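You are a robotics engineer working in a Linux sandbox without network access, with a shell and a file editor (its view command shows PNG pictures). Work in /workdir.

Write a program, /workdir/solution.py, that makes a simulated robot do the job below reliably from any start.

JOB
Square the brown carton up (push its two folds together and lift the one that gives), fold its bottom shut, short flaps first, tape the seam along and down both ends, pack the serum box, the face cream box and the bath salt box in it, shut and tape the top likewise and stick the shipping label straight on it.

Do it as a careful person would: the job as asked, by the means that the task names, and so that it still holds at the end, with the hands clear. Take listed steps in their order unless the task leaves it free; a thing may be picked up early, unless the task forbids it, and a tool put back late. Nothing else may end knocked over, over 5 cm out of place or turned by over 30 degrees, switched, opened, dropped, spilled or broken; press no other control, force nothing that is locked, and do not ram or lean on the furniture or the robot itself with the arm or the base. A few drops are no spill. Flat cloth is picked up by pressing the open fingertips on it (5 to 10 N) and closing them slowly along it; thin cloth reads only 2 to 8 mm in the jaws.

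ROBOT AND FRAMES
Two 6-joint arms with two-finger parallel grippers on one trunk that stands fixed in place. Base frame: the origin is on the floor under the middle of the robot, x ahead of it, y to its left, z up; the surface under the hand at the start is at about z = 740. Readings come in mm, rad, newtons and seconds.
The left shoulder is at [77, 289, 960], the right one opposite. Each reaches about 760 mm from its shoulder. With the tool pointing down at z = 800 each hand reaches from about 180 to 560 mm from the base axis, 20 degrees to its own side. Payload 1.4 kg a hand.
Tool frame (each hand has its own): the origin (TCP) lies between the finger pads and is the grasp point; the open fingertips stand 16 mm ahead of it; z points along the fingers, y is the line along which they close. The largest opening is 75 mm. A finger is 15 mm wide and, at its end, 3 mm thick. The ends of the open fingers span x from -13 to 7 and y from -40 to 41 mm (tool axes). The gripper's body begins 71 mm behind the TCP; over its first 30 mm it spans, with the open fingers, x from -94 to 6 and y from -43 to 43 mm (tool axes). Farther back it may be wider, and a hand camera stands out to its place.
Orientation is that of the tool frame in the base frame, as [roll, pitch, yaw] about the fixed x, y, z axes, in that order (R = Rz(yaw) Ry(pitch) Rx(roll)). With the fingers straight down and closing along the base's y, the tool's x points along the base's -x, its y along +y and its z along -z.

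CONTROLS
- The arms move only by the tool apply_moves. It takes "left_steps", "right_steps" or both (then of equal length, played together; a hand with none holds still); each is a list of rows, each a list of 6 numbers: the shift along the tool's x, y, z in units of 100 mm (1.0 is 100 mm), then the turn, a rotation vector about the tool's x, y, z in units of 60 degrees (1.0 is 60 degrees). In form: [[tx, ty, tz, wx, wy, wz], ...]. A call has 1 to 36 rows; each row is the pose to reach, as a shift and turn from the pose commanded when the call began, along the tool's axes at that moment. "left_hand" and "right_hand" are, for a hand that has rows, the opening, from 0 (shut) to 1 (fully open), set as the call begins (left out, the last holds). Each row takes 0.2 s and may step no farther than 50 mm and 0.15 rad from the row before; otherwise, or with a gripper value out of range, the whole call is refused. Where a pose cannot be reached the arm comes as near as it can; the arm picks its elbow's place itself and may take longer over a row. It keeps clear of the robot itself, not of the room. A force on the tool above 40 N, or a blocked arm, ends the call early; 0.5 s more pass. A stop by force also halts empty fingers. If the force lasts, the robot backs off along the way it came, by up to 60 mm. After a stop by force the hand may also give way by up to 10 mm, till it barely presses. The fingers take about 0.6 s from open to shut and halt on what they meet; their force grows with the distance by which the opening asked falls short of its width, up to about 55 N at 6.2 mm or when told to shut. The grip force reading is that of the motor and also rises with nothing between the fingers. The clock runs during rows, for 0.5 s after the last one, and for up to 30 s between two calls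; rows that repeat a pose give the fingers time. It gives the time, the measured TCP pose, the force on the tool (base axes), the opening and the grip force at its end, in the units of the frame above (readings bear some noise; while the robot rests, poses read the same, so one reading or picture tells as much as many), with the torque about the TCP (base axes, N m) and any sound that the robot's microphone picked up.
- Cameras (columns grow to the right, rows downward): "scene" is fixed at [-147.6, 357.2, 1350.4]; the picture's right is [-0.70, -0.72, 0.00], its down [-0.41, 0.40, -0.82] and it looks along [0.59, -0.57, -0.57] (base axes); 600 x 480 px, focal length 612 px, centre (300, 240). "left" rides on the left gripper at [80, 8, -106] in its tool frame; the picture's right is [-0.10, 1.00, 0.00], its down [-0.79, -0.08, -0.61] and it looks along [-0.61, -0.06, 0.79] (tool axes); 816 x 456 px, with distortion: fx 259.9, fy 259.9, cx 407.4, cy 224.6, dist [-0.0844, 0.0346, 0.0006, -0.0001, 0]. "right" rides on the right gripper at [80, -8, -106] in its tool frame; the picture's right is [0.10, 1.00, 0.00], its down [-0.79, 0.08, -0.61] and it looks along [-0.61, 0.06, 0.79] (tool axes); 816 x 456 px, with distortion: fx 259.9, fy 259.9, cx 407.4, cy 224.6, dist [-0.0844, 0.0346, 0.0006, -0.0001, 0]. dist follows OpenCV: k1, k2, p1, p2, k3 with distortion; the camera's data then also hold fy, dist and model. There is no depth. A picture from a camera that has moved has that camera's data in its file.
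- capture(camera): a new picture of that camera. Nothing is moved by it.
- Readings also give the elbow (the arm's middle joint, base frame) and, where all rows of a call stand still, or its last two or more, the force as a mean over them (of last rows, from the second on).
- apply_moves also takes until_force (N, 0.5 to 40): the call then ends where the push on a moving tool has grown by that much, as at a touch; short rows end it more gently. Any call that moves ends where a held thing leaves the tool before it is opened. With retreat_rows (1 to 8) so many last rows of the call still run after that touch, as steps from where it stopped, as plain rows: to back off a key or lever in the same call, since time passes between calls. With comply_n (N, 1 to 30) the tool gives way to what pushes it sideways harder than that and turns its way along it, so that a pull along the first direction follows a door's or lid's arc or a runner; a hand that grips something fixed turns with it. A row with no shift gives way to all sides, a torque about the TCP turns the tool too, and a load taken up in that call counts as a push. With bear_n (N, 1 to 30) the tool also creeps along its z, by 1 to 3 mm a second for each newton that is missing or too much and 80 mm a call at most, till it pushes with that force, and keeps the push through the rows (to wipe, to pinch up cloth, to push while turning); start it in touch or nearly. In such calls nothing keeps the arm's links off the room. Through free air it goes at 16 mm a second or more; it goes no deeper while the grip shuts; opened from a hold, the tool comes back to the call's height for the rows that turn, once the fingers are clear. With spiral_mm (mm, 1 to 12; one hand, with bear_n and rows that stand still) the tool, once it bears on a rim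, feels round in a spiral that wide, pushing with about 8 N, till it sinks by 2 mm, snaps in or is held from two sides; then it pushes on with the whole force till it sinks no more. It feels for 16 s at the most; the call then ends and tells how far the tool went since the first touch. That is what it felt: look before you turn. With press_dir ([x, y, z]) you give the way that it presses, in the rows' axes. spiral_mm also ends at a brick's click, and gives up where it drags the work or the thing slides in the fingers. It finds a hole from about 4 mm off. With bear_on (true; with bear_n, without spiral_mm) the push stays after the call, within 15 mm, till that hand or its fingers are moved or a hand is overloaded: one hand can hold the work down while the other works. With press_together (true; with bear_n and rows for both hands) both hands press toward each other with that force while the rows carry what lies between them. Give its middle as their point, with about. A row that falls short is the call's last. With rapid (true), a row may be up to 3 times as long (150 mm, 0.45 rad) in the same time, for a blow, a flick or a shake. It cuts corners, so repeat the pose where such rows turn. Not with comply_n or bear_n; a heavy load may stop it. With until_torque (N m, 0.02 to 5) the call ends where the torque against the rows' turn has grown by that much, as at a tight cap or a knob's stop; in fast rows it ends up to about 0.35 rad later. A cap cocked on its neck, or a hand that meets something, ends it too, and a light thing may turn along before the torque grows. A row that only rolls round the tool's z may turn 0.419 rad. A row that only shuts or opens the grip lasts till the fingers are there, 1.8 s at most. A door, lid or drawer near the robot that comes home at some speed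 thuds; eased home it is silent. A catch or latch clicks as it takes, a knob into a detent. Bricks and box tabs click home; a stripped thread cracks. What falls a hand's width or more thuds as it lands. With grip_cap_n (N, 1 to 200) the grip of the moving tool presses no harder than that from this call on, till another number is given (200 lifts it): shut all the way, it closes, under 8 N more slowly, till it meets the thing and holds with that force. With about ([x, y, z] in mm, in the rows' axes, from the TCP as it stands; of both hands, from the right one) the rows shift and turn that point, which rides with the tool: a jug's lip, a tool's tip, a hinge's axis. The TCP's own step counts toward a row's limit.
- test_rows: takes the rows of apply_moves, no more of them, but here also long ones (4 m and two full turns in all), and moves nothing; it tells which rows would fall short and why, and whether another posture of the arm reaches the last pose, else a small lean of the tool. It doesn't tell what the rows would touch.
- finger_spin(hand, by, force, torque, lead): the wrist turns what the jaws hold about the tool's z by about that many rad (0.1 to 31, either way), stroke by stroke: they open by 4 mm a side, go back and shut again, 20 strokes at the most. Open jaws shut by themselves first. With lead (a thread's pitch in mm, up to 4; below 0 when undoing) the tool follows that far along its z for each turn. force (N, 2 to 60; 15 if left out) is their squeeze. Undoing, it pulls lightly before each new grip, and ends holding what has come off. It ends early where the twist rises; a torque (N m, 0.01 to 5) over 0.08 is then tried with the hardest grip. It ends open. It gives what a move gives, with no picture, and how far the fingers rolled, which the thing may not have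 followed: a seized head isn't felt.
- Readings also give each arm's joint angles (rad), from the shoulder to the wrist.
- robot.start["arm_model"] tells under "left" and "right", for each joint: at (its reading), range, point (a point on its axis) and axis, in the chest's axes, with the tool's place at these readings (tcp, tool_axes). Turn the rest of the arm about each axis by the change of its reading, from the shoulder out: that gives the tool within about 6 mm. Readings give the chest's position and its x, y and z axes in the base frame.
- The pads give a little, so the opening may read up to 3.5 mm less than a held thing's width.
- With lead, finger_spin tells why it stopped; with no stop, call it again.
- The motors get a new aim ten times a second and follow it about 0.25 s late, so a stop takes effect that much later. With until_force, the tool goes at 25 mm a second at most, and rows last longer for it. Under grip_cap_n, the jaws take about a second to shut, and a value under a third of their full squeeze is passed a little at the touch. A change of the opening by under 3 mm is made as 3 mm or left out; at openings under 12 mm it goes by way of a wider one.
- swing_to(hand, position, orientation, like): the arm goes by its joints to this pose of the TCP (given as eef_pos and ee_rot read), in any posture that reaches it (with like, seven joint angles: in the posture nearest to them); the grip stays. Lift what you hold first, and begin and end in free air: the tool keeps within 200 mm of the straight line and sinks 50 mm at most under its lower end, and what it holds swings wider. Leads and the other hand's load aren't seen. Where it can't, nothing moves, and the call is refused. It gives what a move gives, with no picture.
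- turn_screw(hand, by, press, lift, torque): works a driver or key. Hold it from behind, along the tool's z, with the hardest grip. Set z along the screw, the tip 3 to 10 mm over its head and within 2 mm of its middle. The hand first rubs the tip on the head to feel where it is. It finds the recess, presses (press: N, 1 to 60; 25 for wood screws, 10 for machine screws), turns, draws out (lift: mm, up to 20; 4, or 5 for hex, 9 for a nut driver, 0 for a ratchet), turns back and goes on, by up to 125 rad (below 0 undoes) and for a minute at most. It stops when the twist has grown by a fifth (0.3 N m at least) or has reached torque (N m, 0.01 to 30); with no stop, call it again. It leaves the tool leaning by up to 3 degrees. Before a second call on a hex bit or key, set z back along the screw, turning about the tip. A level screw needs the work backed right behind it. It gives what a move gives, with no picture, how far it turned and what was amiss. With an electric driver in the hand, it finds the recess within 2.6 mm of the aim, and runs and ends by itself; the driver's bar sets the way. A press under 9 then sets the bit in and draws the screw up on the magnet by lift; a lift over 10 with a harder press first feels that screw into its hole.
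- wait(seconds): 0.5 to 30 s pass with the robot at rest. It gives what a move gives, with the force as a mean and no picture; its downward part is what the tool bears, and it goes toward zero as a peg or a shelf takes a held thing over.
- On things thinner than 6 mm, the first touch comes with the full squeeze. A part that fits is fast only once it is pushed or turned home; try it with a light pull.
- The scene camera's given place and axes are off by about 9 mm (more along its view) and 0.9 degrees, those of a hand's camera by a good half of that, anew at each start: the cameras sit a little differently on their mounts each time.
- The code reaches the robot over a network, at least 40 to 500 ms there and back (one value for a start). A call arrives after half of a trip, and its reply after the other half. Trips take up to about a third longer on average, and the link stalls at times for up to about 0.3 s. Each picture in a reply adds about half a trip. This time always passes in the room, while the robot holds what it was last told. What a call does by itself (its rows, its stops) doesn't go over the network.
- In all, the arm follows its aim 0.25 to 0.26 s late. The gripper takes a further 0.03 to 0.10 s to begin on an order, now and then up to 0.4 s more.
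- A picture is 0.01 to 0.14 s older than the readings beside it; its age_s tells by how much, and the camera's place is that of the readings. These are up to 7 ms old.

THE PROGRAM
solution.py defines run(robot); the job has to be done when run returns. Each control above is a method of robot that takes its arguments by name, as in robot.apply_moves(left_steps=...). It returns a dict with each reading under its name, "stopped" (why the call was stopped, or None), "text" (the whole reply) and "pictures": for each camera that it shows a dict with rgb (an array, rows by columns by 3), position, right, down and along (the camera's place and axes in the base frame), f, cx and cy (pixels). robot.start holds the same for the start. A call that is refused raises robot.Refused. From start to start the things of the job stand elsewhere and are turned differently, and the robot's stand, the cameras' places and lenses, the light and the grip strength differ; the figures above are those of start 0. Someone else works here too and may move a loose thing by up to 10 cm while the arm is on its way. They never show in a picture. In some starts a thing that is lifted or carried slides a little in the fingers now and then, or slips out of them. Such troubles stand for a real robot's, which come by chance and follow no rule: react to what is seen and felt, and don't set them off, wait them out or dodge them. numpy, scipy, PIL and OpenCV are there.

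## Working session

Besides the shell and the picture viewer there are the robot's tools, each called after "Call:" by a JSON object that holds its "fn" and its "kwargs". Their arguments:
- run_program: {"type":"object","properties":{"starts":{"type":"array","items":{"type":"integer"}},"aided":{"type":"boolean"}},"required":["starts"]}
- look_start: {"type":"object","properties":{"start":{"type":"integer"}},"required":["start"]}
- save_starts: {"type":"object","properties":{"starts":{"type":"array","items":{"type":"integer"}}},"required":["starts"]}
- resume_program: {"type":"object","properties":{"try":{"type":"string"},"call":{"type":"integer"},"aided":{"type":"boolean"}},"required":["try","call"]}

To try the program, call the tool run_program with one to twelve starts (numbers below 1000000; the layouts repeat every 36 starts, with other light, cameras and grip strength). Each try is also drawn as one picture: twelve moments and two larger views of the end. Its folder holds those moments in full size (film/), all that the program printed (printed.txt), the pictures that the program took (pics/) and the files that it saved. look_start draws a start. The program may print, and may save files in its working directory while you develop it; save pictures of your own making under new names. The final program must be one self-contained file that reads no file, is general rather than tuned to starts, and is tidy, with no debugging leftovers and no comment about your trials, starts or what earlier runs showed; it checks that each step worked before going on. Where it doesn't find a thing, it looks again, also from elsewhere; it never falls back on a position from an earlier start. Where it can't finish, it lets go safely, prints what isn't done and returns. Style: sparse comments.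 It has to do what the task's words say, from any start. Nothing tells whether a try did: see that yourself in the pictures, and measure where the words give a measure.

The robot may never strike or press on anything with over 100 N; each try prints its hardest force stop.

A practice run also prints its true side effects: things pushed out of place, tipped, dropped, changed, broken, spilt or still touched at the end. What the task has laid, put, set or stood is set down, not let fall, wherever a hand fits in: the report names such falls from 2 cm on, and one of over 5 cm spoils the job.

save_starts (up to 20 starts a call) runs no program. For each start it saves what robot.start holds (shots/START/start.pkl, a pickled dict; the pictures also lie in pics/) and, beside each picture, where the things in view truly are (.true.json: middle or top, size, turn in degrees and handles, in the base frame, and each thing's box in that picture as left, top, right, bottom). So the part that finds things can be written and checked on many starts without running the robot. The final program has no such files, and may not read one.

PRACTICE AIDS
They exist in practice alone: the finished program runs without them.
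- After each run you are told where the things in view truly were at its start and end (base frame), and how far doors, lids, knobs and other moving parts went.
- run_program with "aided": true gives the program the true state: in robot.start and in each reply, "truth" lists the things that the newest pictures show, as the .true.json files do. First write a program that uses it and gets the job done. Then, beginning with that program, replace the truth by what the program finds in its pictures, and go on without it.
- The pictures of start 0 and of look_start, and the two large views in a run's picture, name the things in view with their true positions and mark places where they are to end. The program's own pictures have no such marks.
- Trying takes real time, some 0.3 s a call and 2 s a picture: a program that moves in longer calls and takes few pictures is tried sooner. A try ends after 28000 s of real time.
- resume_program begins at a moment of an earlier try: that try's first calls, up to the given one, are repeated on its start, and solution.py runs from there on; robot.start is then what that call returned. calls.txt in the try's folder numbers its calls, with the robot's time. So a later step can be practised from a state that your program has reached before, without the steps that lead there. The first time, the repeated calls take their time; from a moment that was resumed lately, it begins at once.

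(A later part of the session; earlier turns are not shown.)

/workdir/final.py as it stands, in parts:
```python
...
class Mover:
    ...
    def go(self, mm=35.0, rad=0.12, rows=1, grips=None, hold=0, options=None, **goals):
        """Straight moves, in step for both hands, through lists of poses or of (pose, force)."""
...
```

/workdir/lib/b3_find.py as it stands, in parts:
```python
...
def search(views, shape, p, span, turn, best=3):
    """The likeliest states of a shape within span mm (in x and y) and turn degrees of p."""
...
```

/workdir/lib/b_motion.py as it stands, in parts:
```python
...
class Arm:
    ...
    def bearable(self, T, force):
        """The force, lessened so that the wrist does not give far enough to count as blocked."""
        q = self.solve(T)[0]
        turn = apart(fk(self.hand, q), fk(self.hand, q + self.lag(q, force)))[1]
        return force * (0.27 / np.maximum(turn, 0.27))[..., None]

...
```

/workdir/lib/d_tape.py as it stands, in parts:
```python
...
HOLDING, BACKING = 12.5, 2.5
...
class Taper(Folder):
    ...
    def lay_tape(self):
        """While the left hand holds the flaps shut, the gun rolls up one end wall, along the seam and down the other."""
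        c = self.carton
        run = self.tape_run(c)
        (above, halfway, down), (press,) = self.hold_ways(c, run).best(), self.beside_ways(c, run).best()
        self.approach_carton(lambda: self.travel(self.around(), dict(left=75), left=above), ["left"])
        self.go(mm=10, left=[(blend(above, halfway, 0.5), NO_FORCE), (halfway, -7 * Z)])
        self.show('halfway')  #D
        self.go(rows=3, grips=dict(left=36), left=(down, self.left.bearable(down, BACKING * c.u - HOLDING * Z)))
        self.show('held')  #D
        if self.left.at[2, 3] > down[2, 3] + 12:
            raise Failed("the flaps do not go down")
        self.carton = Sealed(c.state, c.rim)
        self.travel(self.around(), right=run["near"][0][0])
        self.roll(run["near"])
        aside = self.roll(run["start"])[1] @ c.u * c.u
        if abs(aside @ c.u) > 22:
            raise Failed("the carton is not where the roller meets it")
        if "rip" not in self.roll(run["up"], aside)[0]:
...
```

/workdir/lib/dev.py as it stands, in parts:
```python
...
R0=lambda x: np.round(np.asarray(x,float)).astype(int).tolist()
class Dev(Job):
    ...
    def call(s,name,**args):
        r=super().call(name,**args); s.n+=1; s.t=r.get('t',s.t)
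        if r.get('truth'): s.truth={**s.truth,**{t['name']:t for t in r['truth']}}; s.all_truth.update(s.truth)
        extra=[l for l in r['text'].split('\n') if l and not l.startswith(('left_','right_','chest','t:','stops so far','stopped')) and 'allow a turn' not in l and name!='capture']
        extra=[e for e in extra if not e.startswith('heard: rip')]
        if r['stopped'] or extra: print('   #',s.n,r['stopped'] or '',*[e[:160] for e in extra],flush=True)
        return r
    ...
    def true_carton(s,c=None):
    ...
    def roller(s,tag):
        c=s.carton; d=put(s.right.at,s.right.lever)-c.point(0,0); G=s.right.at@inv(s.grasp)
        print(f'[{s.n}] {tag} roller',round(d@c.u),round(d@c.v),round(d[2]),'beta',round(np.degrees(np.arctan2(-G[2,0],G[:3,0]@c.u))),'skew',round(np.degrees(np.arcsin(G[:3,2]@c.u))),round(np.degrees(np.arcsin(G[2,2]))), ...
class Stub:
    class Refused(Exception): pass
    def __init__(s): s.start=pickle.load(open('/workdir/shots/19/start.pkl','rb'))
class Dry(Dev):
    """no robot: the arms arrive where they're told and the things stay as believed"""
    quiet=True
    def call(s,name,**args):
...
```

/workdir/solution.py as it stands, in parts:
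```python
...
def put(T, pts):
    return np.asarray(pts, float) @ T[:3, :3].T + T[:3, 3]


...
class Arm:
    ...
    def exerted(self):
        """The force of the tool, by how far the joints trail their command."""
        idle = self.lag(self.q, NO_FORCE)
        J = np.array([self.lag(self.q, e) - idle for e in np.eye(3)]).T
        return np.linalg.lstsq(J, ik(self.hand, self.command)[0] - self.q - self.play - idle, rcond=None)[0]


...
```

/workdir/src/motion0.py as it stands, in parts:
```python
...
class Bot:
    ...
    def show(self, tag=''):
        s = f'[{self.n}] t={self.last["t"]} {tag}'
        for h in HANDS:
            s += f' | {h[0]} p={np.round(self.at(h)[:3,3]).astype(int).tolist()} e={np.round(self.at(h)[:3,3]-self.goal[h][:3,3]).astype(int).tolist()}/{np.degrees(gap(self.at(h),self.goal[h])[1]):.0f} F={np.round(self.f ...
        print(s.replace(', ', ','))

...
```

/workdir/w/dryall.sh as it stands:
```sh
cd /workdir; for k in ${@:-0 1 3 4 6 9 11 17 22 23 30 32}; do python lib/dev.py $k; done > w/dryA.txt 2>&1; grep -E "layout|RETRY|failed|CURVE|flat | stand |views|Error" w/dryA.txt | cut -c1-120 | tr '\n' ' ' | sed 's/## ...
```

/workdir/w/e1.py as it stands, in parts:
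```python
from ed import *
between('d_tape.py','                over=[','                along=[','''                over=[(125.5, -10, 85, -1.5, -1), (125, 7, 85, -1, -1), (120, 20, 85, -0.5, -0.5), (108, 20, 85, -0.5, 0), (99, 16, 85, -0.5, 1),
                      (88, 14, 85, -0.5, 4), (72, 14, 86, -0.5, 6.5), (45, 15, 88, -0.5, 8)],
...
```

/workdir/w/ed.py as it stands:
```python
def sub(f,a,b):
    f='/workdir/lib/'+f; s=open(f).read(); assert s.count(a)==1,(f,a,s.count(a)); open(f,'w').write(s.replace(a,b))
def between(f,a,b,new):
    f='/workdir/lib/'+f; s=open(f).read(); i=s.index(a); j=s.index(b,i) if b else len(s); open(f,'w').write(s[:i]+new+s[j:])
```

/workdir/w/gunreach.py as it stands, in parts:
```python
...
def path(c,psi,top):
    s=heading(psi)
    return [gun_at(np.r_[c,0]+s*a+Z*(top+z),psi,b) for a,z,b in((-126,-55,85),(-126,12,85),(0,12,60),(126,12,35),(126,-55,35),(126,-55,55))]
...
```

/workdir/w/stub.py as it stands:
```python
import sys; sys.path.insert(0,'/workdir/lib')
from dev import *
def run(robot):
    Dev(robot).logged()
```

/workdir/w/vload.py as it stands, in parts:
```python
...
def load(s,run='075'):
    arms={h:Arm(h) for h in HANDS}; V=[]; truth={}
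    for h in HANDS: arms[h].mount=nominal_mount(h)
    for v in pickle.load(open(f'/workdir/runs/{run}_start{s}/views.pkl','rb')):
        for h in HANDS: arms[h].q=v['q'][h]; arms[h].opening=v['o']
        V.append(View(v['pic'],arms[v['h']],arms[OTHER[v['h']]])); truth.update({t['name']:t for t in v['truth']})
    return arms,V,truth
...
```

```bash
cd /workdir/w; python - <<'E'
from ed import *
sub('d_tape.py',"""        self.go(rows=3, grips=dict(left=36), left=(down, self.left.bearable(down, BACKING * c.u - HOLDING * Z)))
        self.show('held')  #D
""","""        push, waiting = self.left.bearable(down, BACKING * c.u - HOLDING * Z), self.right.goal
        for share in (1.0, 0.9, 0.8):
            with contextlib.suppress(Stopped):
                self.go(rows=3, grips=dict(left=36), left=(down, share * push), right=waiting)
                break
        self.show('held')  #D
""")
E
cd /workdir; grep -lE "TAPE \[0.8[68], 0.0" runs/09*/log.txt; for f in $(grep -lE "TAPE \[0.8[68], 0.0" runs/09*/log.txt); do echo $f; grep -B16 -A26 -E "TAPE \[0.8[68], 0.0" $f | grep -E "roller|TAPE|RETRY|held|beside|track|#" | cut -c1-150; done; grep -h -B3 "does not take" runs/09*/log.txt | cut -c1-150
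```

```text
runs/095_start46/log.txt
runs/099_start40/log.txt
runs/095_start46/log.txt
[164] t=372.7 held | l p=[404,-179,931] e=[-1,1,-2]/1 W=[2,-2,-12] o=35.5 | r p=[280,-675,842] e=[3,1,0]/1 W=[-1,0,0] o=21.8
[166]  roller 152 -1 -77 beta 86 skew 0 0 F [0, -1, 1]
[167]  roller 120 -1 -63 beta 86 skew 0 0 F [-5, 0, 1]
[168] heard: rip roller 120 -4 -20 beta 86 skew -1 0 F [-5, 0, 1]
[169] heard: rip roller 57 -3 17 beta 85 skew -1 0 F [-1, 0, -7]
[172] t=391.8 beside | l p=[465,-155,928] e=[-1,0,-6]/0 W=[0,1,-11] o=0.0 | r p=[515,-286,1132] e=[4,-7,-3]/3 W=[-1,1,-7] o=21.8
[174] heard: rip, rip, rip, rip, rip roller -142 1 -13 beta 37 skew 0 0 F [1, 1, -1]
[175]  roller -126 -2 -12 beta 36 skew -1 0 F [5, 0, -1]
[176]  roller -126 1 -77 beta 37 skew 0 0 F [6, 0, -2]
[177]  roller -172 0 27 beta 60 skew 0 0 F [0, 0, -1]
   # 179  heard: snap
[187] t=426.2 track Sealed [470, -234, -41, 0, 90, 90, 90, 90] err [2, 1, 0, -3, -5, -5, 0, 0] 0.74 147 1
[187] TAPE [0.88, 0.0, 1.0]
[196] t=443.3 held | l p=[408,-167,932] e=[-4,15,-2]/4 W=[3,-6,-14] o=35.9 | r p=[285,-674,842] e=[0,0,0]/1 W=[0,0,0] o=21.8
[198]  roller 155 4 -74 beta 86 skew 0 0 F [0, -1, 1]
[199]  roller 123 1 -65 beta 86 skew 0 0 F [-5, -1, 1]
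[200] heard: rip roller 122 0 -19 beta 85 skew 0 0 F [-5, 0, 1]
[201] heard: rip roller 62 0 17 beta 85 skew 0 0 F [-1, 0, -7]
[204] t=462.3 beside | l p=[471,-145,928] e=[-2,3,-6]/1 W=[0,0,-10] o=0.0 | r p=[532,-279,1132] e=[6,-4,1]/3 W=[-1,1,-7] o=21.8
[206] heard: rip, rip, rip, rip, rip roller -140 1 -10 beta 37 skew 0 0 F [2, 2, -2]
[207] heard: rip roller -123 -5 -11 beta 36 skew -1 0 F [7, 2, -4]
[208] heard: rip roller -122 1 -76 beta 37 skew -1 -1 F [7, 1, -3]
   # 209  heard: snap
[209] heard: snap roller -168 1 22 beta 60 skew 0 0 F [0, -1, 1]
[219] t=497.5 track Sealed [475, -244, -39, 0, 90, 90, 90, 90] err [2, -1, -1, -2, -5, -5, 0, 0] 0.62 168 1
[219] TAPE [0.88, 1.0, 1.0]
runs/099_start40/log.txt
[289] t=631.6 held | l p=[226,-15,932] e=[-10,5,-2]/3 W=[4,-3,-15] o=36.3 | r p=[287,-749,843] e=[1,0,1]/0 W=[0,0,0] o=21.8
[291]  roller 163 3 -68 beta 84 skew 0 -1 F [0, 0, 0]
[292]  roller 126 2 -68 beta 85 skew 0 0 F [-5, 0, 0]
[293] heard: rip roller 126 3 -21 beta 85 skew 0 -1 F [-5, 1, 0]
[294] heard: rip, rip roller 51 0 13 beta 87 skew 0 -1 F [-1, 0, -8]
[297] t=651.2 beside | l p=[345,-14,932] e=[-1,3,-4]/1 W=[0,0,-12] o=0.0 | r p=[362,-103,1128] e=[1,-3,3]/1 W=[0,1,-9] o=21.8
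   # 298  right hand out of reach, approached as far as the arm can: row 27 (row 27: the arm would meet the robot's body; short by 6.0 mm and 0.017 ra
    RETRY a pose is out of reach
   # 304  right hand out of reach, approached as far as the arm can: row 3 (row 3: the arm would meet the robot's body; short by 13.0 mm and 0.0 rad)
   # 307  heard: snap
[314] t=683.5 track Sealed [298, -63, -35, 0, 90, 90, 90, 90] err [-2, 2, 1, -2, 0, 0, 0, 0] 0.6 142 1
[314] TAPE [0.86, 0.0, 1.0]
```

```bash
cd /workdir; cat > w/ends.py <<'E'
import sys,re,glob
for d in sorted(sum([glob.glob(f'/workdir/runs/{p}_start*') for p in sys.argv[1:]],[])):
    L=open(d+'/log.txt').read().split('\n')
    for i,l in enumerate(L):
        if ' beside | ' in l:
            R=[x for x in L[i+1:i+12] if 'roller' in x][:4]
            T=[x for x in L[i+1:i+40] if 'TAPE' in x][:1]
            K=[x for x in L[i+1:i+40] if ' track ' in x][:1]
            h=re.search(r'l p=\[(.*?)\] e=(\S+) W=(\S+) o=(\S+)',l)
            def f(x):
                m=re.search(r'roller (\S+) (\S+) (\S+) .*F (.*)',x); return ' '.join(m.groups()[:3])+m[4].replace(' ','')+'r'*x.count('rip')+('S' if 'snap' in x else '')
            print(d.split('/')[-1].replace('_start',':'),h[1].split(',')[2],h[3],'|',' | '.join(f(x) for x in R[:3]),'S' if len(R)>3 and 'snap' in R[3] else '-',*[t.split('TAPE')[1].replace(' ','') for t in T])
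E
python w/ends.py 094 095 099
```

```text
094:10 926 [0,1,-12] | -145 3 -12[0,-1,0]rrrrr | -126 -5 -9[5,1,-2]r | -126 1 -76[6,0,-2]r S [0.86,1.0,1.0]
094:10 855 [0,0,-11] | -143 2 -11[0,0,0]rrrrr | -127 -4 -13[5,0,-1]r | -127 0 -78[5,0,-1]rrS S [1.0,1.0,1.0]
094:12 924 [0,2,-13] | -138 -1 -14[0,0,0]rrrr | -118 -10 -12[4,1,0]r | -118 -1 -78[5,0,-1]r - [0.69,1.0,1.0]
094:12 854 [0,0,-11] | -138 -1 -14[0,0,1]rrrrr | -119 -11 -14[3,0,1]r | -119 -2 -79[5,0,0]rrS S [1.0,1.0,1.0]
094:15 929 [0,0,-12] | -145 1 -12[1,1,0]rrrr | -123 -7 -11[4,1,0]r | -123 0 -79[5,0,-1]r S [1.0,1.0,1.0]
094:18 924 [0,0,-12] | -139 1 -14[0,0,0]rrrr | -115 -9 -10[4,0,-1] | -115 0 -76[6,1,-2]r - [0.95,1.0,1.0]
094:18 854 [0,-1,-12] | -136 0 -13[0,0,0]rrrrr | -116 -9 -11[4,0,-1]r | -116 -1 -78[4,0,0]rrS S [1.0,1.0,1.0]
094:19 929 [0,0,-12] | -137 0 -14[-1,-1,1]rrrr | -117 -11 -12[5,1,0]r | -112 -7 -78[5,1,0]r S [0.86,1.0,1.0]
094:19 855 [0,0,-11] | -140 -1 -16[0,0,1]rrrr | -120 -12 -13[5,1,-1]r | -120 -4 -79[4,0,1]rrS S [0.9,1.0,1.0]
094:20 926 [-1,1,-13] | -144 1 -14[0,0,0]rrrr | -122 -8 -11[5,1,-1]r | -122 -3 -77[7,2,-1]r - [1.0,1.0,1.0]
094:20 854 [0,0,-11] | -143 0 -14[1,0,0]rrrr | -121 -12 -12[4,1,0]r | -121 -3 -80[5,0,0]rrS S [1.0,1.0,1.0]
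094:21 924 [1,1,-13] | -143 2 -14[0,-1,1]rrrr | -122 -6 -11[4,0,-1]r | -122 1 -76[5,0,-1]r S [1.0,1.0,1.0]
094:21 857 [0,1,-12] | -139 0 -12[0,0,0]rrrr | -123 -8 -15[4,0,0]r | -123 -3 -80[4,0,0]rrS S [0.81,1.0,1.0]
094:24 926 [0,1,-13] | -141 2 -12[0,0,0]rrrr | -126 -2 -12[5,0,-1]r | -125 -1 -78[7,1,-2]r - [0.9,1.0,1.0]
094:24 857 [0,0,-11] | -141 1 -14[0,0,1]rrrr | -127 -3 -11[5,0,-1]r | -126 1 -78[4,-1,0]rrS S [0.86,1.0,1.0]
094:25 927 [0,1,-12] | -141 2 -13[0,0,0]rrrr | -125 -3 -11[5,1,-1]r | -126 1 -77[6,1,-2]r - [0.93,1.0,1.0]
094:25 853 [1,-1,-11] | -140 0 -13[1,1,0]rrrr | -126 -1 -13[4,-1,-1]r | -127 1 -78[5,-1,0]rrS S [0.9,1.0,1.0]
094:26 926 [0,0,-12] | -144 2 -14[0,0,0]rrrr | -121 -9 -11[5,1,0]r | -120 -4 -78[6,1,-1]r - [0.93,1.0,1.0]
094:26 857 [0,0,-12] | -144 2 -15[0,0,0]rrrr | -123 -11 -11[5,2,-1]r | -123 -3 -78[5,0,0]rrS S [0.83,1.0,1.0]
094:28 926 [0,0,-12] | -140 0 -12[1,1,-1]rrrr | -121 -8 -11[5,1,-2]r | -120 -1 -77[6,1,-2]r - [1.0,1.0,1.0]
094:28 854 [0,0,-11] | -141 1 -11[0,0,0]rrrr | -125 -7 -13[5,1,-1]r | -125 -2 -79[6,1,-2]rrS S [1.0,1.0,1.0]
095:31 926 [0,1,-12] | -138 -1 -13[0,0,1]rrrr | -122 -7 -14[5,1,0]r | -122 -3 -80[6,1,0]r - [1.0,1.0,1.0]
095:31 856 [0,1,-12] | -138 0 -13[-1,-1,0]rrrr | -122 -10 -15[4,1,1]r | -122 -3 -82[4,-1,1]rrS S [1.0,1.0,0.5]
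095:33 931 [0,0,-12] | -139 0 -12[1,1,-1]rrrr | -121 -6 -13[5,0,-1]r | -120 -2 -77[6,1,-1]r - [0.86,1.0,1.0]
095:33 856 [0,0,-12] | -138 -1 -13[0,0,0]rrrrr | -124 -4 -14[4,0,-1]r | -124 -2 -78[6,1,-1]rrS S [1.0,1.0,1.0]
095:34 926 [0,0,-12] | -145 0 -14[1,0,0]rrrr | -126 -9 -11[6,2,-1]r | -125 -1 -78[5,0,0]r - [0.93,1.0,1.0]
095:34 854 [0,1,-11] | -142 0 -15[0,-1,1]rrrrS | -127 -5 -10[6,1,-2]r | -127 -1 -77[5,-1,0]rrS S [0.74,1.0,1.0]
095:38 928 [0,1,-13] | -144 2 -14[-1,-1,1]rrrr | -127 -7 -10[6,1,-1]r | -127 -1 -78[6,0,-1]r - [1.0,1.0,1.0]
095:38 855 [0,0,-10] | -141 0 -13[0,0,1]rrrr | -125 -8 -15[5,0,0]r | -126 -1 -79[5,0,0]rrS S [1.0,1.0,nan]
095:46 928 [0,1,-11] | -142 1 -13[1,1,-1]rrrrr | -126 -2 -12[5,0,-1] | -126 1 -77[6,0,-2] - [0.88,0.0,1.0]
095:46 928 [0,0,-10] | -140 1 -10[2,2,-2]rrrrr | -123 -5 -11[7,2,-4]r | -122 1 -76[7,1,-3]r S [0.88,1.0,1.0]
095:46 853 [0,2,-11] | -142 1 -12[1,1,-1]rrrrr | -131 0 -14[7,1,-2]r | -131 1 -77[6,1,-1]rrS S [0.81,1.0,1.0]
095:5 924 [1,1,-13] | -138 1 -13[0,0,1]rrrr | -122 -5 -12[5,1,-1]r | -123 0 -78[7,1,-2]r - [0.88,1.0,1.0]
095:5 853 [0,0,-10] | -138 -1 -13[0,0,0]rrrr | -122 -7 -14[6,1,-1]r | -122 -2 -79[5,0,-1]rrS S [0.81,1.0,1.0]
095:51 924 [0,0,-12] | -146 1 -13[1,0,0]rrrr | -124 -9 -11[5,1,-1]r | -120 -2 -77[5,0,-1]r - [1.0,1.0,1.0]
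095:59 928 [0,0,-13] | -140 1 -12[1,0,0]rrrr | -121 -6 -12[5,0,-1]r | -121 0 -78[6,0,-1]r S [1.0,1.0,1.0]
095:59 857 [0,-1,-12] | -139 0 -13[1,1,0]rrrr | -123 -6 -13[6,1,-1]r | -123 -2 -77[5,0,-1]rrS S [0.83,1.0,1.0]
095:78 928 [0,0,-12] | -142 1 -12[1,1,0]rrrr | -122 -6 -10[5,1,-1]r | -121 0 -78[6,1,-2]r - [1.0,1.0,1.0]
095:78 853 [0,0,-11] | -139 0 -14[0,0,0]rrrrr | -123 -6 -10[7,2,-3]r | -123 -1 -77[6,1,-1]rrS S [1.0,1.0,1.0]
099:101 927 [0,0,-12] | -142 0 -13[0,0,1]rrrr | -123 -8 -13[5,0,-1]r | -122 -3 -78[6,1,-1]r - [1.0,1.0,1.0]
099:101 851 [0,0,-12] | -141 1 -12[0,-1,0]rrrr | -121 -9 -15[4,0,0]r | -120 -1 -81[5,-1,0]rrS S [1.0,1.0,0.5]
099:35 928 [0,0,-12] | -146 1 -13[0,0,0]rrrr | -122 -10 -11[5,1,-1]r | -121 -3 -77[6,1,-2]r S [0.93,1.0,1.0]
099:35 854 [0,0,-12] | -142 0 -13[0,0,0]rrrrr | -122 -11 -12[5,1,-1]r | -123 -2 -80[5,1,-1]rrS S [1.0,1.0,0.5]
099:40 870 [-1,2,-5] | -112 -16 3[-3,-1,-1]S | -93 -30 -17[-1,-1,1] | -47 -26 -51[3,1,-7] - [0.11,nan,0.5]
099:40 932 [0,0,-12] |  - [0.05,0.0,1.0]
099:40 932 [0,0,-12] |  - [0.86,0.0,1.0]
099:44 926 [0,0,-12] | -142 2 -13[0,0,0]rrrrr | -123 -5 -10[5,1,-2]r | -123 -1 -77[6,1,-2]r - [0.9,1.0,1.0]
099:44 854 [0,0,-12] | -141 3 -13[0,-1,0]rrrrr | -125 -4 -14[5,0,-1]r | -126 1 -77[5,0,-1]rrS S [0.83,1.0,1.0]
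099:48 928 [0,0,-12] | -142 -1 -14[0,1,1]rrrr | -119 -12 -13[4,1,0]r | -120 -3 -79[6,1,0]r S [1.0,1.0,1.0]
099:48 854 [0,1,-12] | -139 -3 -14[0,1,0]rrrr | -118 -14 -13[4,1,0]r | -118 -4 -80[4,-1,1]rrS S [0.98,1.0,1.0]
099:51 929 [0,-1,-12] | -145 2 -14[1,0,0]rrrrr | -119 -10 -7[4,1,-1]r | -116 -1 -76[4,-1,0]r S [0.76,1.0,1.0]
099:51 854 [0,0,-12] | -144 1 -13[1,1,0]rrrrr | -125 -7 -12[5,1,-1]r | -125 -2 -77[6,1,-1]rrS S [0.81,1.0,1.0]
099:57 924 [1,1,-13] | -143 0 -13[0,0,0]rrrr | -123 -8 -11[4,0,-1]r | -123 0 -76[6,0,-1]r S [0.78,1.0,1.0]
099:57 855 [0,0,-10] | -143 1 -13[0,0,0]rrrrr | -123 -9 -14[4,0,0]r | -123 -2 -79[5,0,0]rrS S [1.0,1.0,0.75]
099:65 928 [0,0,-12] | -145 0 -14[1,1,0]rrrrr | -123 -9 -12[4,0,0]r | -122 -1 -77[5,0,-1]r S [1.0,1.0,1.0]
099:71 928 [0,-1,-12] | -142 -1 -14[1,1,0]rrrr | -118 -12 -10[5,2,-1]r | -117 -2 -77[6,1,-1]r S [1.0,1.0,1.0]
099:71 854 [0,0,-12] | -135 1 -14[-1,-1,1]rrrr | -117 -9 -11[5,1,-1]r | -117 -3 -78[5,1,0]rrS S [1.0,1.0,nan]
099:87 928 [0,0,-12] | -141 2 -12[1,0,0]rrrr | -119 -6 -11[4,0,0]r | -118 -1 -77[6,1,-2]r S [0.9,1.0,1.0]
099:87 854 [0,1,-13] | -141 1 -12[1,0,0]rrrrr | -124 -5 -14[4,0,-1]r | -123 -2 -77[6,1,-2]rrS S [1.0,1.0,1.0]
```

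```bash
cd /workdir; python - <<'E'
import pickle,sys
sys.path.insert(0,'lib')
from dev import *
import glob
D=pickle.load(open(sorted(glob.glob('runs/099_start35/log*_tape.pkl'))[0],'rb'))
for k,t in D['truth'].items():
    if 'gun' in k or k=='brown carton' or 'left wall' in k or 'tape' in k: print(k,t)
print(list(D['truth']))
E
```

```text
brown carton {'name': 'brown carton', 'centre': [418.0, -265.0, 866.0], 'size': [220.0, 101.0, 4.0], 'yaw': -41.0, 'tilt': 90, 'foot_top_z': [816.0, 917.0]}
brown carton left wall {'name': 'brown carton left wall', 'centre': [386.0, -135.0, 866.0], 'moves': 'turns', 'axis': [0.0, 0.0, 1.0], 'pivot': [438.0, -82.0, 866.0], 'now': 87.6, 'shut_open': [90.0, 0.0]}
['brown carton', 'serum box', 'brown carton inside', 'face cream box', 'bath salt box', 'shipping label', 'brown carton left bottom flap', 'brown carton left wall', 'brown carton right bottom flap', 'brown carton right wall', 'brown carton front bottom flap', 'brown carton back bottom flap', 'brown carton back wall', 'brown carton left top flap', 'brown carton right top flap', 'brown carton front top flap']
```

```bash
cd /workdir; python - <<'E'
import sys; sys.path.insert(0,'w')
import os; os.chdir('w')
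from ed import *
sub('dev.py',"""'F',R0(s.right.exerted()@np.c_[c.u,c.v,Z]),flush=True)
""","""'F',R0(s.right.exerted()@np.c_[c.u,c.v,Z]),flush=True)
        if -150<d@c.u<-100 and d[2]<-5 or 100<d@c.u<140 and -35<d[2]<-5:
            s.truth={}
            for cam in ('scene','right'): s.call('capture',camera=cam)
            g=s.truth.get('red tape gun'); t=s.true_carton()
            print('      truly',None if t is None else R0((t-c.state)[:3]),'rim',[x['pivot'][2] for k,x in s.truth.items() if 'flap' in k and ('front' in k or 'back' in k) and x['pivot'][2]>c.rim-20],'gun',g and (R0((put(s.G,g['centre'])-G[:3,3])@G[:3,:3]),g['tilt'],g['foot_top_z']),flush=True)
""")
E
bash w/dryall.sh 4 23; cp w/stub.py solution.py
```

```text
layout 4 stand 917 [452,-254,-45] 0.4 0.4 stand 843 [452,-276,-52] 0.5 0.5 flat [407,-317,-90] [414,-340,-77] 1 views 78 calls 259 t 742.8 
layout 23 stand 917 [452,-232,-48] 0.9 1.1 stand 843 [476,-232,-45] 0.8 0.9 flat [335,-254,-57] [414,-299,-74] 1.1 views 78 calls 259 t 745.2 
```

Call:
{"fn": "run_program", "kwargs": {"starts": [113,149,112,148,111,114,116,110,123,131,137,128], "aided": true}}

```text
start 113: the program ran to its end; ended at 894 s after 414 calls; force stops 0; side effects: none; picture: runs/101_start113/film.png
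truly, at the start (base frame, mm): brown carton middle [415.0, -123.0, 742.0], turned -110.0 degrees; serum box middle [307.0, 283.0, 759.0], turned 91.0 degrees; brown carton inside top [373.0, -107.0, 818.0], turned -110.0 degrees; face cream box middle [404.0, 290.0, 760.0], turned -84.0 degrees; bath salt box middle [451.0, 185.0, 756.0], turned -36.0 degrees; shipping label middle [602.0, 195.0, 815.0], turned -75.0 degrees; brown carton front bottom flap middle [332.0, -92.0, 742.0], turned to 0.0 degrees (shut 90.0, open 0.0); brown carton left bottom flap middle [348.0, -60.0, 748.0], turned to 0.0 degrees (shut 90.0, open 0.0); brown carton back bottom flap middle [280.0, -233.0, 751.0], turned to 0.0 degrees (shut 90.0, open 0.0); brown carton left wall middle [427.0, -90.0, 748.0], turned to 2.0 degrees (shut 90.0, open 0.0); brown carton back wall middle [363.0, -263.0, 751.0], turned to 178.0 degrees (shut 90.0, open 0.0); brown carton right bottom flap middle [271.0, -267.0, 744.0], turned to -0.0 degrees (shut 90.0, open 0.0); brown carton right wall middle [351.0, -297.0, 744.0], turned to 2.0 degrees (shut 90.0, open 0.0); brown carton left top flap middle [507.0, -120.0, 748.0], turned to 0.0 degrees (shut 90.0, open 0.0); brown carton front top flap middle [499.0, -154.0, 742.0], turned to 0.0 degrees (shut 90.0, open 0.0); brown carton back top flap middle [446.0, -294.0, 751.0], turned to 0.0 degrees (shut 90.0, open 0.0)
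truly, at the end (base frame, mm): brown carton middle [564.0, -190.0, 792.0], turned -46.0 degrees; shipping label middle [532.0, -220.0, 845.0], turned -137.0 degrees; brown carton back top flap middle [481.0, -271.0, 843.0], turned to 90.2 degrees (shut 90.0, open 0.0); brown carton back wall middle [453.0, -297.0, 792.0], turned to 89.9 degrees (shut 90.0, open 0.0); red tape gun middle [424.0, -468.0, 769.0], turned -8.0 degrees; brown carton left top flap middle [457.0, -191.0, 839.0], turned to 90.0 degrees (shut 90.0, open 0.0); brown carton right top flap middle [560.0, -296.0, 839.0], turned to 90.0 degrees (shut 90.0, open 0.0); brown carton left wall middle [430.0, -164.0, 792.0], turned to 90.1 degrees (shut 90.0, open 0.0); brown carton front top flap middle [536.0, -217.0, 843.0], turned to 90.3 degrees (shut 90.0, open 0.0); brown carton right wall middle [587.0, -324.0, 792.0], turned to 90.1 degrees (shut 90.0, open 0.0); label feeder middle [627.0, 202.0, 777.0], turned -75.0 degrees; pink pyjama shorts middle [671.0, 434.0, 781.0], its own corners (two of the hem, then the upper outer ends) [[627.0, 449.0, 745.0], [635.0, 338.0, 746.0], [748.0, 334.0, 745.0], [770.0, 463.0, 747.0]], the middle of its top edge [699.0, 368.0, 745.0], 17% lying open; washing basket middle [675.0, 414.0, 780.0], turned -90.0 degrees
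truly, parts that move: brown carton front bottom flap turns from 90 (shut) to 0 (open) degrees: 0 at the start, -12.2 to 90.3 on the way, 90 at the end; brown carton left bottom flap turns from 90 (shut) to 0 (open) degrees: 0 at the start, 0 to 160.3 on the way, 89.7 at the end; brown carton back bottom flap turns from 90 (shut) to 0 (open) degrees: 0 at the start, -26.6 to 90.3 on the way, 90 at the end; brown carton left wall turns from 90 (shut) to 0 (open) degrees: 2 at the start, 2 to 135 on the way, 90.1 at the end; brown carton back wall turns from 90 (shut) to 0 (open) degrees: 178 at the start, 45 to 178 on the way, 89.9 at the end; brown carton right bottom flap turns from 90 (shut) to 0 (open) degrees: -0 at the start, -0 to 160.5 on the way, 89.7 at the end; brown carton right wall turns from 90 (shut) to 0 (open) degrees: 2 at the start, 2 to 135 on the way, 90.1 at the end; brown carton left top flap turns from 90 (shut) to 0 (open) degrees: 0 at the start, -14.9 to 161 on the way, 90 at the end
calls 414 t 894.0 truth used | 0 | done

start 149: the program ran to its end; ended at 920 s after 422 calls; force stops 0; side effects: none; picture: runs/101_start149/film.png
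truly, at the start (base frame, mm): brown carton middle [415.0, -123.0, 742.0], turned -110.0 degrees; serum box middle [307.0, 283.0, 759.0], turned 91.0 degrees; brown carton inside top [373.0, -107.0, 818.0], turned -110.0 degrees; face cream box middle [404.0, 290.0, 760.0], turned -84.0 degrees; bath salt box middle [451.0, 185.0, 756.0], turned -36.0 degrees; shipping label middle [602.0, 195.0, 815.0], turned -75.0 degrees; brown carton front bottom flap middle [332.0, -92.0, 742.0], turned to 0.0 degrees (shut 90.0, open 0.0); brown carton left bottom flap middle [348.0, -60.0, 748.0], turned to 0.0 degrees (shut 90.0, open 0.0); brown carton back bottom flap middle [280.0, -233.0, 751.0], turned to 0.0 degrees (shut 90.0, open 0.0); brown carton left wall middle [427.0, -90.0, 748.0], turned to 2.0 degrees (shut 90.0, open 0.0); brown carton back wall middle [363.0, -263.0, 751.0], turned to 178.0 degrees (shut 90.0, open 0.0); brown carton left top flap middle [507.0, -120.0, 748.0], turned to 0.0 degrees (shut 90.0, open 0.0); brown carton front top flap middle [499.0, -154.0, 742.0], turned to 0.0 degrees (shut 90.0, open 0.0); brown carton back top flap middle [446.0, -294.0, 751.0], turned to 0.0 degrees (shut 90.0, open 0.0); label feeder middle [627.0, 202.0, 777.0], turned -75.0 degrees; red tape gun middle [426.0, -466.0, 769.0], turned -7.0 degrees
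truly, at the end (base frame, mm): brown carton middle [558.0, -195.0, 792.0], turned -46.0 degrees; shipping label middle [533.0, -229.0, 845.0], turned -137.0 degrees; brown carton back top flap middle [475.0, -275.0, 843.0], turned to 90.3 degrees (shut 90.0, open 0.0); brown carton back wall middle [448.0, -302.0, 792.0], turned to 90.1 degrees (shut 90.0, open 0.0); red tape gun middle [419.0, -463.0, 769.0], turned -7.0 degrees; brown carton left top flap middle [452.0, -195.0, 839.0], turned to 89.9 degrees (shut 90.0, open 0.0); brown carton left wall middle [425.0, -168.0, 792.0], turned to 89.9 degrees (shut 90.0, open 0.0); brown carton front top flap middle [531.0, -221.0, 843.0], turned to 90.3 degrees (shut 90.0, open 0.0); label feeder middle [627.0, 202.0, 777.0], turned -75.0 degrees; pink pyjama shorts middle [671.0, 434.0, 781.0], its own corners (two of the hem, then the upper outer ends) [[627.0, 449.0, 745.0], [635.0, 338.0, 746.0], [748.0, 334.0, 745.0], [770.0, 463.0, 747.0]], the middle of its top edge [699.0, 368.0, 745.0], 17% lying open; washing basket middle [675.0, 414.0, 780.0], turned -90.0 degrees
truly, parts that move: brown carton front bottom flap turns from 90 (shut) to 0 (open) degrees: 0 at the start, -12.4 to 90.4 on the way, 90 at the end; brown carton left bottom flap turns from 90 (shut) to 0 (open) degrees: 0 at the start, 0 to 156.7 on the way, 89.7 at the end; brown carton back bottom flap turns from 90 (shut) to 0 (open) degrees: 0 at the start, -23.3 to 90.2 on the way, 90 at the end; brown carton left wall turns from 90 (shut) to 0 (open) degrees: 2 at the start, 2 to 135 on the way, 89.9 at the end; brown carton back wall turns from 90 (shut) to 0 (open) degrees: 178 at the start, 45 to 178 on the way, 90.1 at the end;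 brown carton left top flap turns from 90 (shut) to 0 (open) degrees: 0 at the start, -12.2 to 148 on the way, 89.9 at the end; brown carton front top flap turns from 90 (shut) to 0 (open) degrees: 0 at the start, -21.8 to 90.3 on the way, 90.3 at the end; brown carton back top flap turns from 90 (shut) to 0 (open) degrees: 0 at the start, -12.6 to 90.3 on the way, 90.3 at the end
calls 422 t 920.1 truth used | 0 | MOVED the serum box has moved | done

start 112: the program ran to its end; ended at 1114 s after 471 calls; force stops 1, the hardest at 40 N; side effects: none; picture: runs/101_start112/film.png
truly, at the start (base frame, mm): brown carton middle [407.0, -317.0, 742.0], turned -90.0 degrees; serum box middle [255.0, -20.0, 759.0], turned -150.0 degrees; brown carton inside top [362.0, -317.0, 818.0], turned -90.0 degrees; face cream box middle [351.0, 81.0, 760.0], turned -93.0 degrees; bath salt box middle [383.0, -69.0, 756.0], turned -45.0 degrees; shipping label middle [523.0, -61.0, 815.0], turned -92.0 degrees; brown carton front bottom flap middle [318.0, -317.0, 742.0], turned to 0.0 degrees (shut 90.0, open 0.0); brown carton left bottom flap middle [322.0, -282.0, 748.0], turned to 0.0 degrees (shut 90.0, open 0.0); brown carton back bottom flap middle [319.0, -467.0, 751.0], turned to 0.0 degrees (shut 90.0, open 0.0); brown carton left wall middle [407.0, -282.0, 748.0], turned to 2.0 degrees (shut 90.0, open 0.0); brown carton back wall middle [407.0, -467.0, 751.0], turned to 178.0 degrees (shut 90.0, open 0.0); brown carton front top flap middle [496.0, -317.0, 742.0], turned to 0.0 degrees (shut 90.0, open 0.0); brown carton left top flap middle [492.0, -282.0, 748.0], turned to 0.0 degrees (shut 90.0, open 0.0); brown carton back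 top flap middle [496.0, -467.0, 751.0], turned to 0.0 degrees (shut 90.0, open 0.0); red tape gun middle [382.0, -635.0, 769.0], turned -27.0 degrees; face oil bottle middle [600.0, 455.0, 777.0], turned -90.0 degrees
truly, at the end (base frame, mm): brown carton middle [526.0, -210.0, 792.0], turned -49.0 degrees; shipping label middle [498.0, -234.0, 845.0], turned -140.0 degrees; brown carton back top flap middle [442.0, -290.0, 843.0], turned to 90.4 degrees (shut 90.0, open 0.0); brown carton back wall middle [413.0, -315.0, 792.0], turned to 92.5 degrees (shut 90.0, open 0.0); brown carton left top flap middle [423.0, -205.0, 836.0], turned to 95.4 degrees (shut 90.0, open 0.0); brown carton right top flap middle [517.0, -320.0, 835.0], turned to 96.5 degrees (shut 90.0, open 0.0); brown carton front top flap middle [497.0, -235.0, 843.0], turned to 90.4 degrees (shut 90.0, open 0.0); brown carton left wall middle [397.0, -178.0, 792.0], turned to 87.5 degrees (shut 90.0, open 0.0); brown carton right wall middle [542.0, -347.0, 792.0], turned to 87.5 degrees (shut 90.0, open 0.0); red tape gun middle [367.0, -630.0, 769.0], turned -30.0 degrees; face oil bottle middle [600.0, 455.0, 777.0], turned -90.0 degrees; wrapped face soap middle [595.0, 540.0, 759.0], turned -90.0 degrees; pink pyjama shorts middle [621.0, 234.0, 781.0], its own corners (two of the hem, then the upper outer ends) [[577.0, 249.0, 745.0], [585.0, 138.0, 746.0], [698.0, 134.0, 745.0], [720.0, 263.0, 747.0]], the middle of its top edge [649.0, 168.0, 745.0], 17% lying open; washing basket middle [625.0, 214.0, 780.0], turned -90.0 degrees; balm stick middle [600.0, 620.0, 767.0], turned -90.0 degrees; label feeder middle [549.0, -62.0, 777.0], turned -92.0 degrees
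truly, parts that move: brown carton front bottom flap turns from 90 (shut) to 0 (open) degrees: 0 at the start, -12.6 to 90.1 on the way, 90 at the end; brown carton left bottom flap turns from 90 (shut) to 0 (open) degrees: 0 at the start, 0 to 161.8 on the way, 89.7 at the end; brown carton back bottom flap turns from 90 (shut) to 0 (open) degrees: 0 at the start, -29 to 90.3 on the way, 90 at the end; brown carton left wall turns from 90 (shut) to 0 (open) degrees: 2 at the start, 2 to 135 on the way, 87.5 at the end; brown carton back wall turns from 90 (shut) to 0 (open) degrees: 178 at the start, 45 to 178 on the way, 92.5 at the end; brown carton front top flap turns from 90 (shut) to 0 (open) degrees: 0 at the start, -16.4 to 90.5 on the way, 90.4 at the end; brown carton left top flap turns from 90 (shut) to 0 (open) degrees: 0 at the start, -13.1 to 160.8 on the way, 95.4 at the end; brown carton back top flap turns from 90 (shut) to 0 (open) degrees: 0 at the start, -11.8 to 90.5 on the way, 90.4 at the end
calls 471 t 1113.8 truth used | 0 | RETRY stopped in row 7 (left hand): the force on the tool passed its l | RETRY the tape does not take | done

start 148: the program ran to its end; ended at 884 s after 414 calls; force stops 0; side effects: none; picture: runs/101_start148/film.png
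truly, at the start (base frame, mm): brown carton middle [407.0, -317.0, 742.0], turned -90.0 degrees; serum box middle [255.0, -20.0, 759.0], turned -150.0 degrees; brown carton inside top [362.0, -317.0, 818.0], turned -90.0 degrees; face cream box middle [351.0, 81.0, 760.0], turned -93.0 degrees; bath salt box middle [383.0, -69.0, 756.0], turned -45.0 degrees; shipping label middle [523.0, -61.0, 815.0], turned -92.0 degrees; brown carton front bottom flap middle [318.0, -317.0, 742.0], turned to 0.0 degrees (shut 90.0, open 0.0); brown carton left bottom flap middle [322.0, -282.0, 748.0], turned to 0.0 degrees (shut 90.0, open 0.0); brown carton back bottom flap middle [319.0, -467.0, 751.0], turned to 0.0 degrees (shut 90.0, open 0.0); brown carton left wall middle [407.0, -282.0, 748.0], turned to 2.0 degrees (shut 90.0, open 0.0); brown carton back wall middle [407.0, -467.0, 751.0], turned to 178.0 degrees (shut 90.0, open 0.0); brown carton right bottom flap middle [323.0, -502.0, 744.0], turned to -0.0 degrees (shut 90.0, open 0.0); brown carton right wall middle [408.0, -502.0, 744.0], turned to 2.0 degrees (shut 90.0, open 0.0); brown carton front top flap middle [496.0, -317.0, 742.0], turned to 0.0 degrees (shut 90.0, open 0.0); brown carton left top flap middle [492.0, -282.0, 748.0], turned to 0.0 degrees (shut 90.0, open 0.0); brown carton back top flap middle [496.0, -467.0, 751.0], turned to 0.0 degrees (shut 90.0, open 0.0)
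truly, at the end (base frame, mm): brown carton middle [530.0, -220.0, 792.0], turned -49.0 degrees; shipping label middle [504.0, -246.0, 845.0], turned -140.0 degrees; brown carton back top flap middle [445.0, -298.0, 843.0], turned to 90.2 degrees (shut 90.0, open 0.0); brown carton back wall middle [417.0, -323.0, 792.0], turned to 91.1 degrees (shut 90.0, open 0.0); brown carton left top flap middle [425.0, -215.0, 839.0], turned to 90.0 degrees (shut 90.0, open 0.0); brown carton right top flap middle [522.0, -327.0, 839.0], turned to 90.0 degrees (shut 90.0, open 0.0); brown carton front top flap middle [502.0, -245.0, 843.0], turned to 90.3 degrees (shut 90.0, open 0.0); brown carton left wall middle [400.0, -187.0, 792.0], turned to 88.9 degrees (shut 90.0, open 0.0); brown carton right wall middle [547.0, -356.0, 792.0], turned to 88.9 degrees (shut 90.0, open 0.0); red tape gun middle [369.0, -630.0, 769.0], turned -29.0 degrees; face oil bottle middle [600.0, 455.0, 777.0], turned -90.0 degrees; wrapped face soap middle [595.0, 540.0, 759.0], turned -90.0 degrees; pink pyjama shorts middle [621.0, 234.0, 781.0], its own corners (two of the hem, then the upper outer ends) [[577.0, 249.0, 745.0], [585.0, 138.0, 746.0], [698.0, 134.0, 745.0], [720.0, 263.0, 747.0]], the middle of its top edge [649.0, 168.0, 745.0], 17% lying open; washing basket middle [625.0, 214.0, 780.0], turned -90.0 degrees; balm stick middle [600.0, 620.0, 767.0], turned -90.0 degrees; label feeder middle [549.0, -62.0, 777.0], turned -92.0 degrees
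truly, parts that move: brown carton front bottom flap turns from 90 (shut) to 0 (open) degrees: 0 at the start, -11.6 to 90.5 on the way, 90.2 at the end; brown carton left bottom flap turns from 90 (shut) to 0 (open) degrees: 0 at the start, 0 to 161.1 on the way, 89.9 at the end; brown carton back bottom flap turns from 90 (shut) to 0 (open) degrees: 0 at the start, -32.8 to 90.6 on the way, 90 at the end; brown carton left wall turns from 90 (shut) to 0 (open) degrees: 2 at the start, 2 to 135 on the way, 88.9 at the end; brown carton back wall turns from 90 (shut) to 0 (open) degrees: 178 at the start, 45 to 178 on the way, 91.1 at the end; brown carton right bottom flap turns from 90 (shut) to 0 (open) degrees: -0 at the start, -0 to 161.7 on the way, 89.9 at the end; brown carton right wall turns from 90 (shut) to 0 (open) degrees: 2 at the start, 2 to 135 on the way, 88.9 at the end; brown carton front top flap turns from 90 (shut) to 0 (open) degrees: 0 at the start, -14.6 to 90.3 on the way, 90.3 at the end
calls 414 t 883.9 truth used | 0 | RETRY the bath salt box is not in the hand | done

start 111: the program ran to its end; ended at 933 s after 398 calls; force stops 0; side effects: none; picture: runs/101_start111/film.png
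truly, at the start (base frame, mm): brown carton middle [448.0, -308.0, 742.0], turned -5.0 degrees; serum box middle [369.0, 27.0, 759.0], turned 62.0 degrees; brown carton inside top [444.0, -352.0, 818.0], turned -5.0 degrees; face cream box middle [437.0, 141.0, 760.0], turned -103.0 degrees; bath salt box middle [490.0, 12.0, 756.0], turned -32.0 degrees; shipping label middle [622.0, 46.0, 815.0], turned -113.0 degrees; brown carton left top flap middle [421.0, -220.0, 748.0], turned to 0.0 degrees (shut 90.0, open 0.0); brown carton left wall middle [413.0, -305.0, 748.0], turned to 2.0 degrees (shut 90.0, open 0.0); brown carton front top flap middle [456.0, -219.0, 742.0], turned to 0.0 degrees (shut 90.0, open 0.0); brown carton left bottom flap middle [405.0, -389.0, 748.0], turned to 0.0 degrees (shut 90.0, open 0.0); brown carton front bottom flap middle [439.0, -396.0, 742.0], turned to 0.0 degrees (shut 90.0, open 0.0); brown carton back top flap middle [605.0, -233.0, 751.0], turned to 0.0 degrees (shut 90.0, open 0.0); brown carton back wall middle [597.0, -322.0, 751.0], turned to 178.0 degrees (shut 90.0, open 0.0); brown carton back bottom flap middle [589.0, -410.0, 751.0], turned to 0.0 degrees (shut 90.0, open 0.0); brown carton right top flap middle [640.0, -241.0, 744.0], turned to -0.0 degrees (shut 90.0, open 0.0)
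truly, at the end (base frame, mm): brown carton middle [535.0, -174.0, 792.0], turned -45.0 degrees; shipping label middle [506.0, -205.0, 845.0], turned -136.0 degrees; brown carton back top flap middle [457.0, -260.0, 843.0], turned to 90.5 degrees (shut 90.0, open 0.0); brown carton back wall middle [430.0, -287.0, 792.0], turned to 92.5 degrees (shut 90.0, open 0.0); brown carton left top flap middle [432.0, -177.0, 836.0], turned to 94.9 degrees (shut 90.0, open 0.0); brown carton right top flap middle [533.0, -284.0, 834.0], turned to 97.9 degrees (shut 90.0, open 0.0); brown carton front top flap middle [508.0, -201.0, 843.0], turned to 90.4 degrees (shut 90.0, open 0.0); brown carton left wall middle [404.0, -151.0, 792.0], turned to 87.5 degrees (shut 90.0, open 0.0); brown carton right wall middle [561.0, -310.0, 792.0], turned to 87.5 degrees (shut 90.0, open 0.0); red tape gun middle [523.0, -617.0, 769.0], turned 15.0 degrees
truly, parts that move: brown carton left top flap turns from 90 (shut) to 0 (open) degrees: 0 at the start, -15.2 to 163.3 on the way, 94.9 at the end; brown carton left wall turns from 90 (shut) to 0 (open) degrees: 2 at the start, 2 to 135 on the way, 87.5 at the end; brown carton front top flap turns from 90 (shut) to 0 (open) degrees: 0 at the start, -20.8 to 90.4 on the way, 90.4 at the end; brown carton left bottom flap turns from 90 (shut) to 0 (open) degrees: 0 at the start, 0 to 158.7 on the way, 89.7 at the end; brown carton front bottom flap turns from 90 (shut) to 0 (open) degrees: 0 at the start, -14.2 to 90.3 on the way, 90 at the end; brown carton back top flap turns from 90 (shut) to 0 (open) degrees: 0 at the start, -12.1 to 90.5 on the way, 90.5 at the end; brown carton back wall turns from 90 (shut) to 0 (open) degrees: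 178 at the start, 45 to 178 on the way, 92.5 at the end; brown carton back bottom flap turns from 90 (shut) to 0 (open) degrees: 0 at the start, -20.7 to 90.3 on the way, 90 at the end
calls 398 t 933.4 truth used | 0 | done

start 114: the program ran to its end; ended at 976 s after 397 calls; force stops 0; side effects: none; picture: runs/101_start114/film.png
truly, at the start (base frame, mm): brown carton middle [420.0, -288.0, 742.0], turned -68.0 degrees; serum box middle [251.0, -30.0, 759.0], turned -71.0 degrees; brown carton inside top [378.0, -305.0, 818.0], turned -68.0 degrees; face cream box middle [363.0, 91.0, 760.0], turned -85.0 degrees; bath salt box middle [391.0, -33.0, 756.0], turned -39.0 degrees; shipping label middle [528.0, -23.0, 815.0], turned -90.0 degrees; brown carton front bottom flap middle [337.0, -321.0, 742.0], turned to 0.0 degrees (shut 90.0, open 0.0); brown carton left bottom flap middle [328.0, -287.0, 748.0], turned to 0.0 degrees (shut 90.0, open 0.0); brown carton back bottom flap middle [393.0, -460.0, 751.0], turned to 0.0 degrees (shut 90.0, open 0.0); brown carton left wall middle [407.0, -256.0, 748.0], turned to 2.0 degrees (shut 90.0, open 0.0); brown carton back wall middle [475.0, -427.0, 751.0], turned to 178.0 degrees (shut 90.0, open 0.0); face oil bottle middle [600.0, 455.0, 777.0], turned -90.0 degrees; brown carton left top flap middle [486.0, -224.0, 748.0], turned to 0.0 degrees (shut 90.0, open 0.0); brown carton front top flap middle [502.0, -255.0, 742.0], turned to 0.0 degrees (shut 90.0, open 0.0); brown carton back top flap middle [558.0, -394.0, 751.0], turned to 0.0 degrees (shut 90.0, open 0.0); red tape gun middle [435.0, -605.0, 769.0], turned -14.0 degrees
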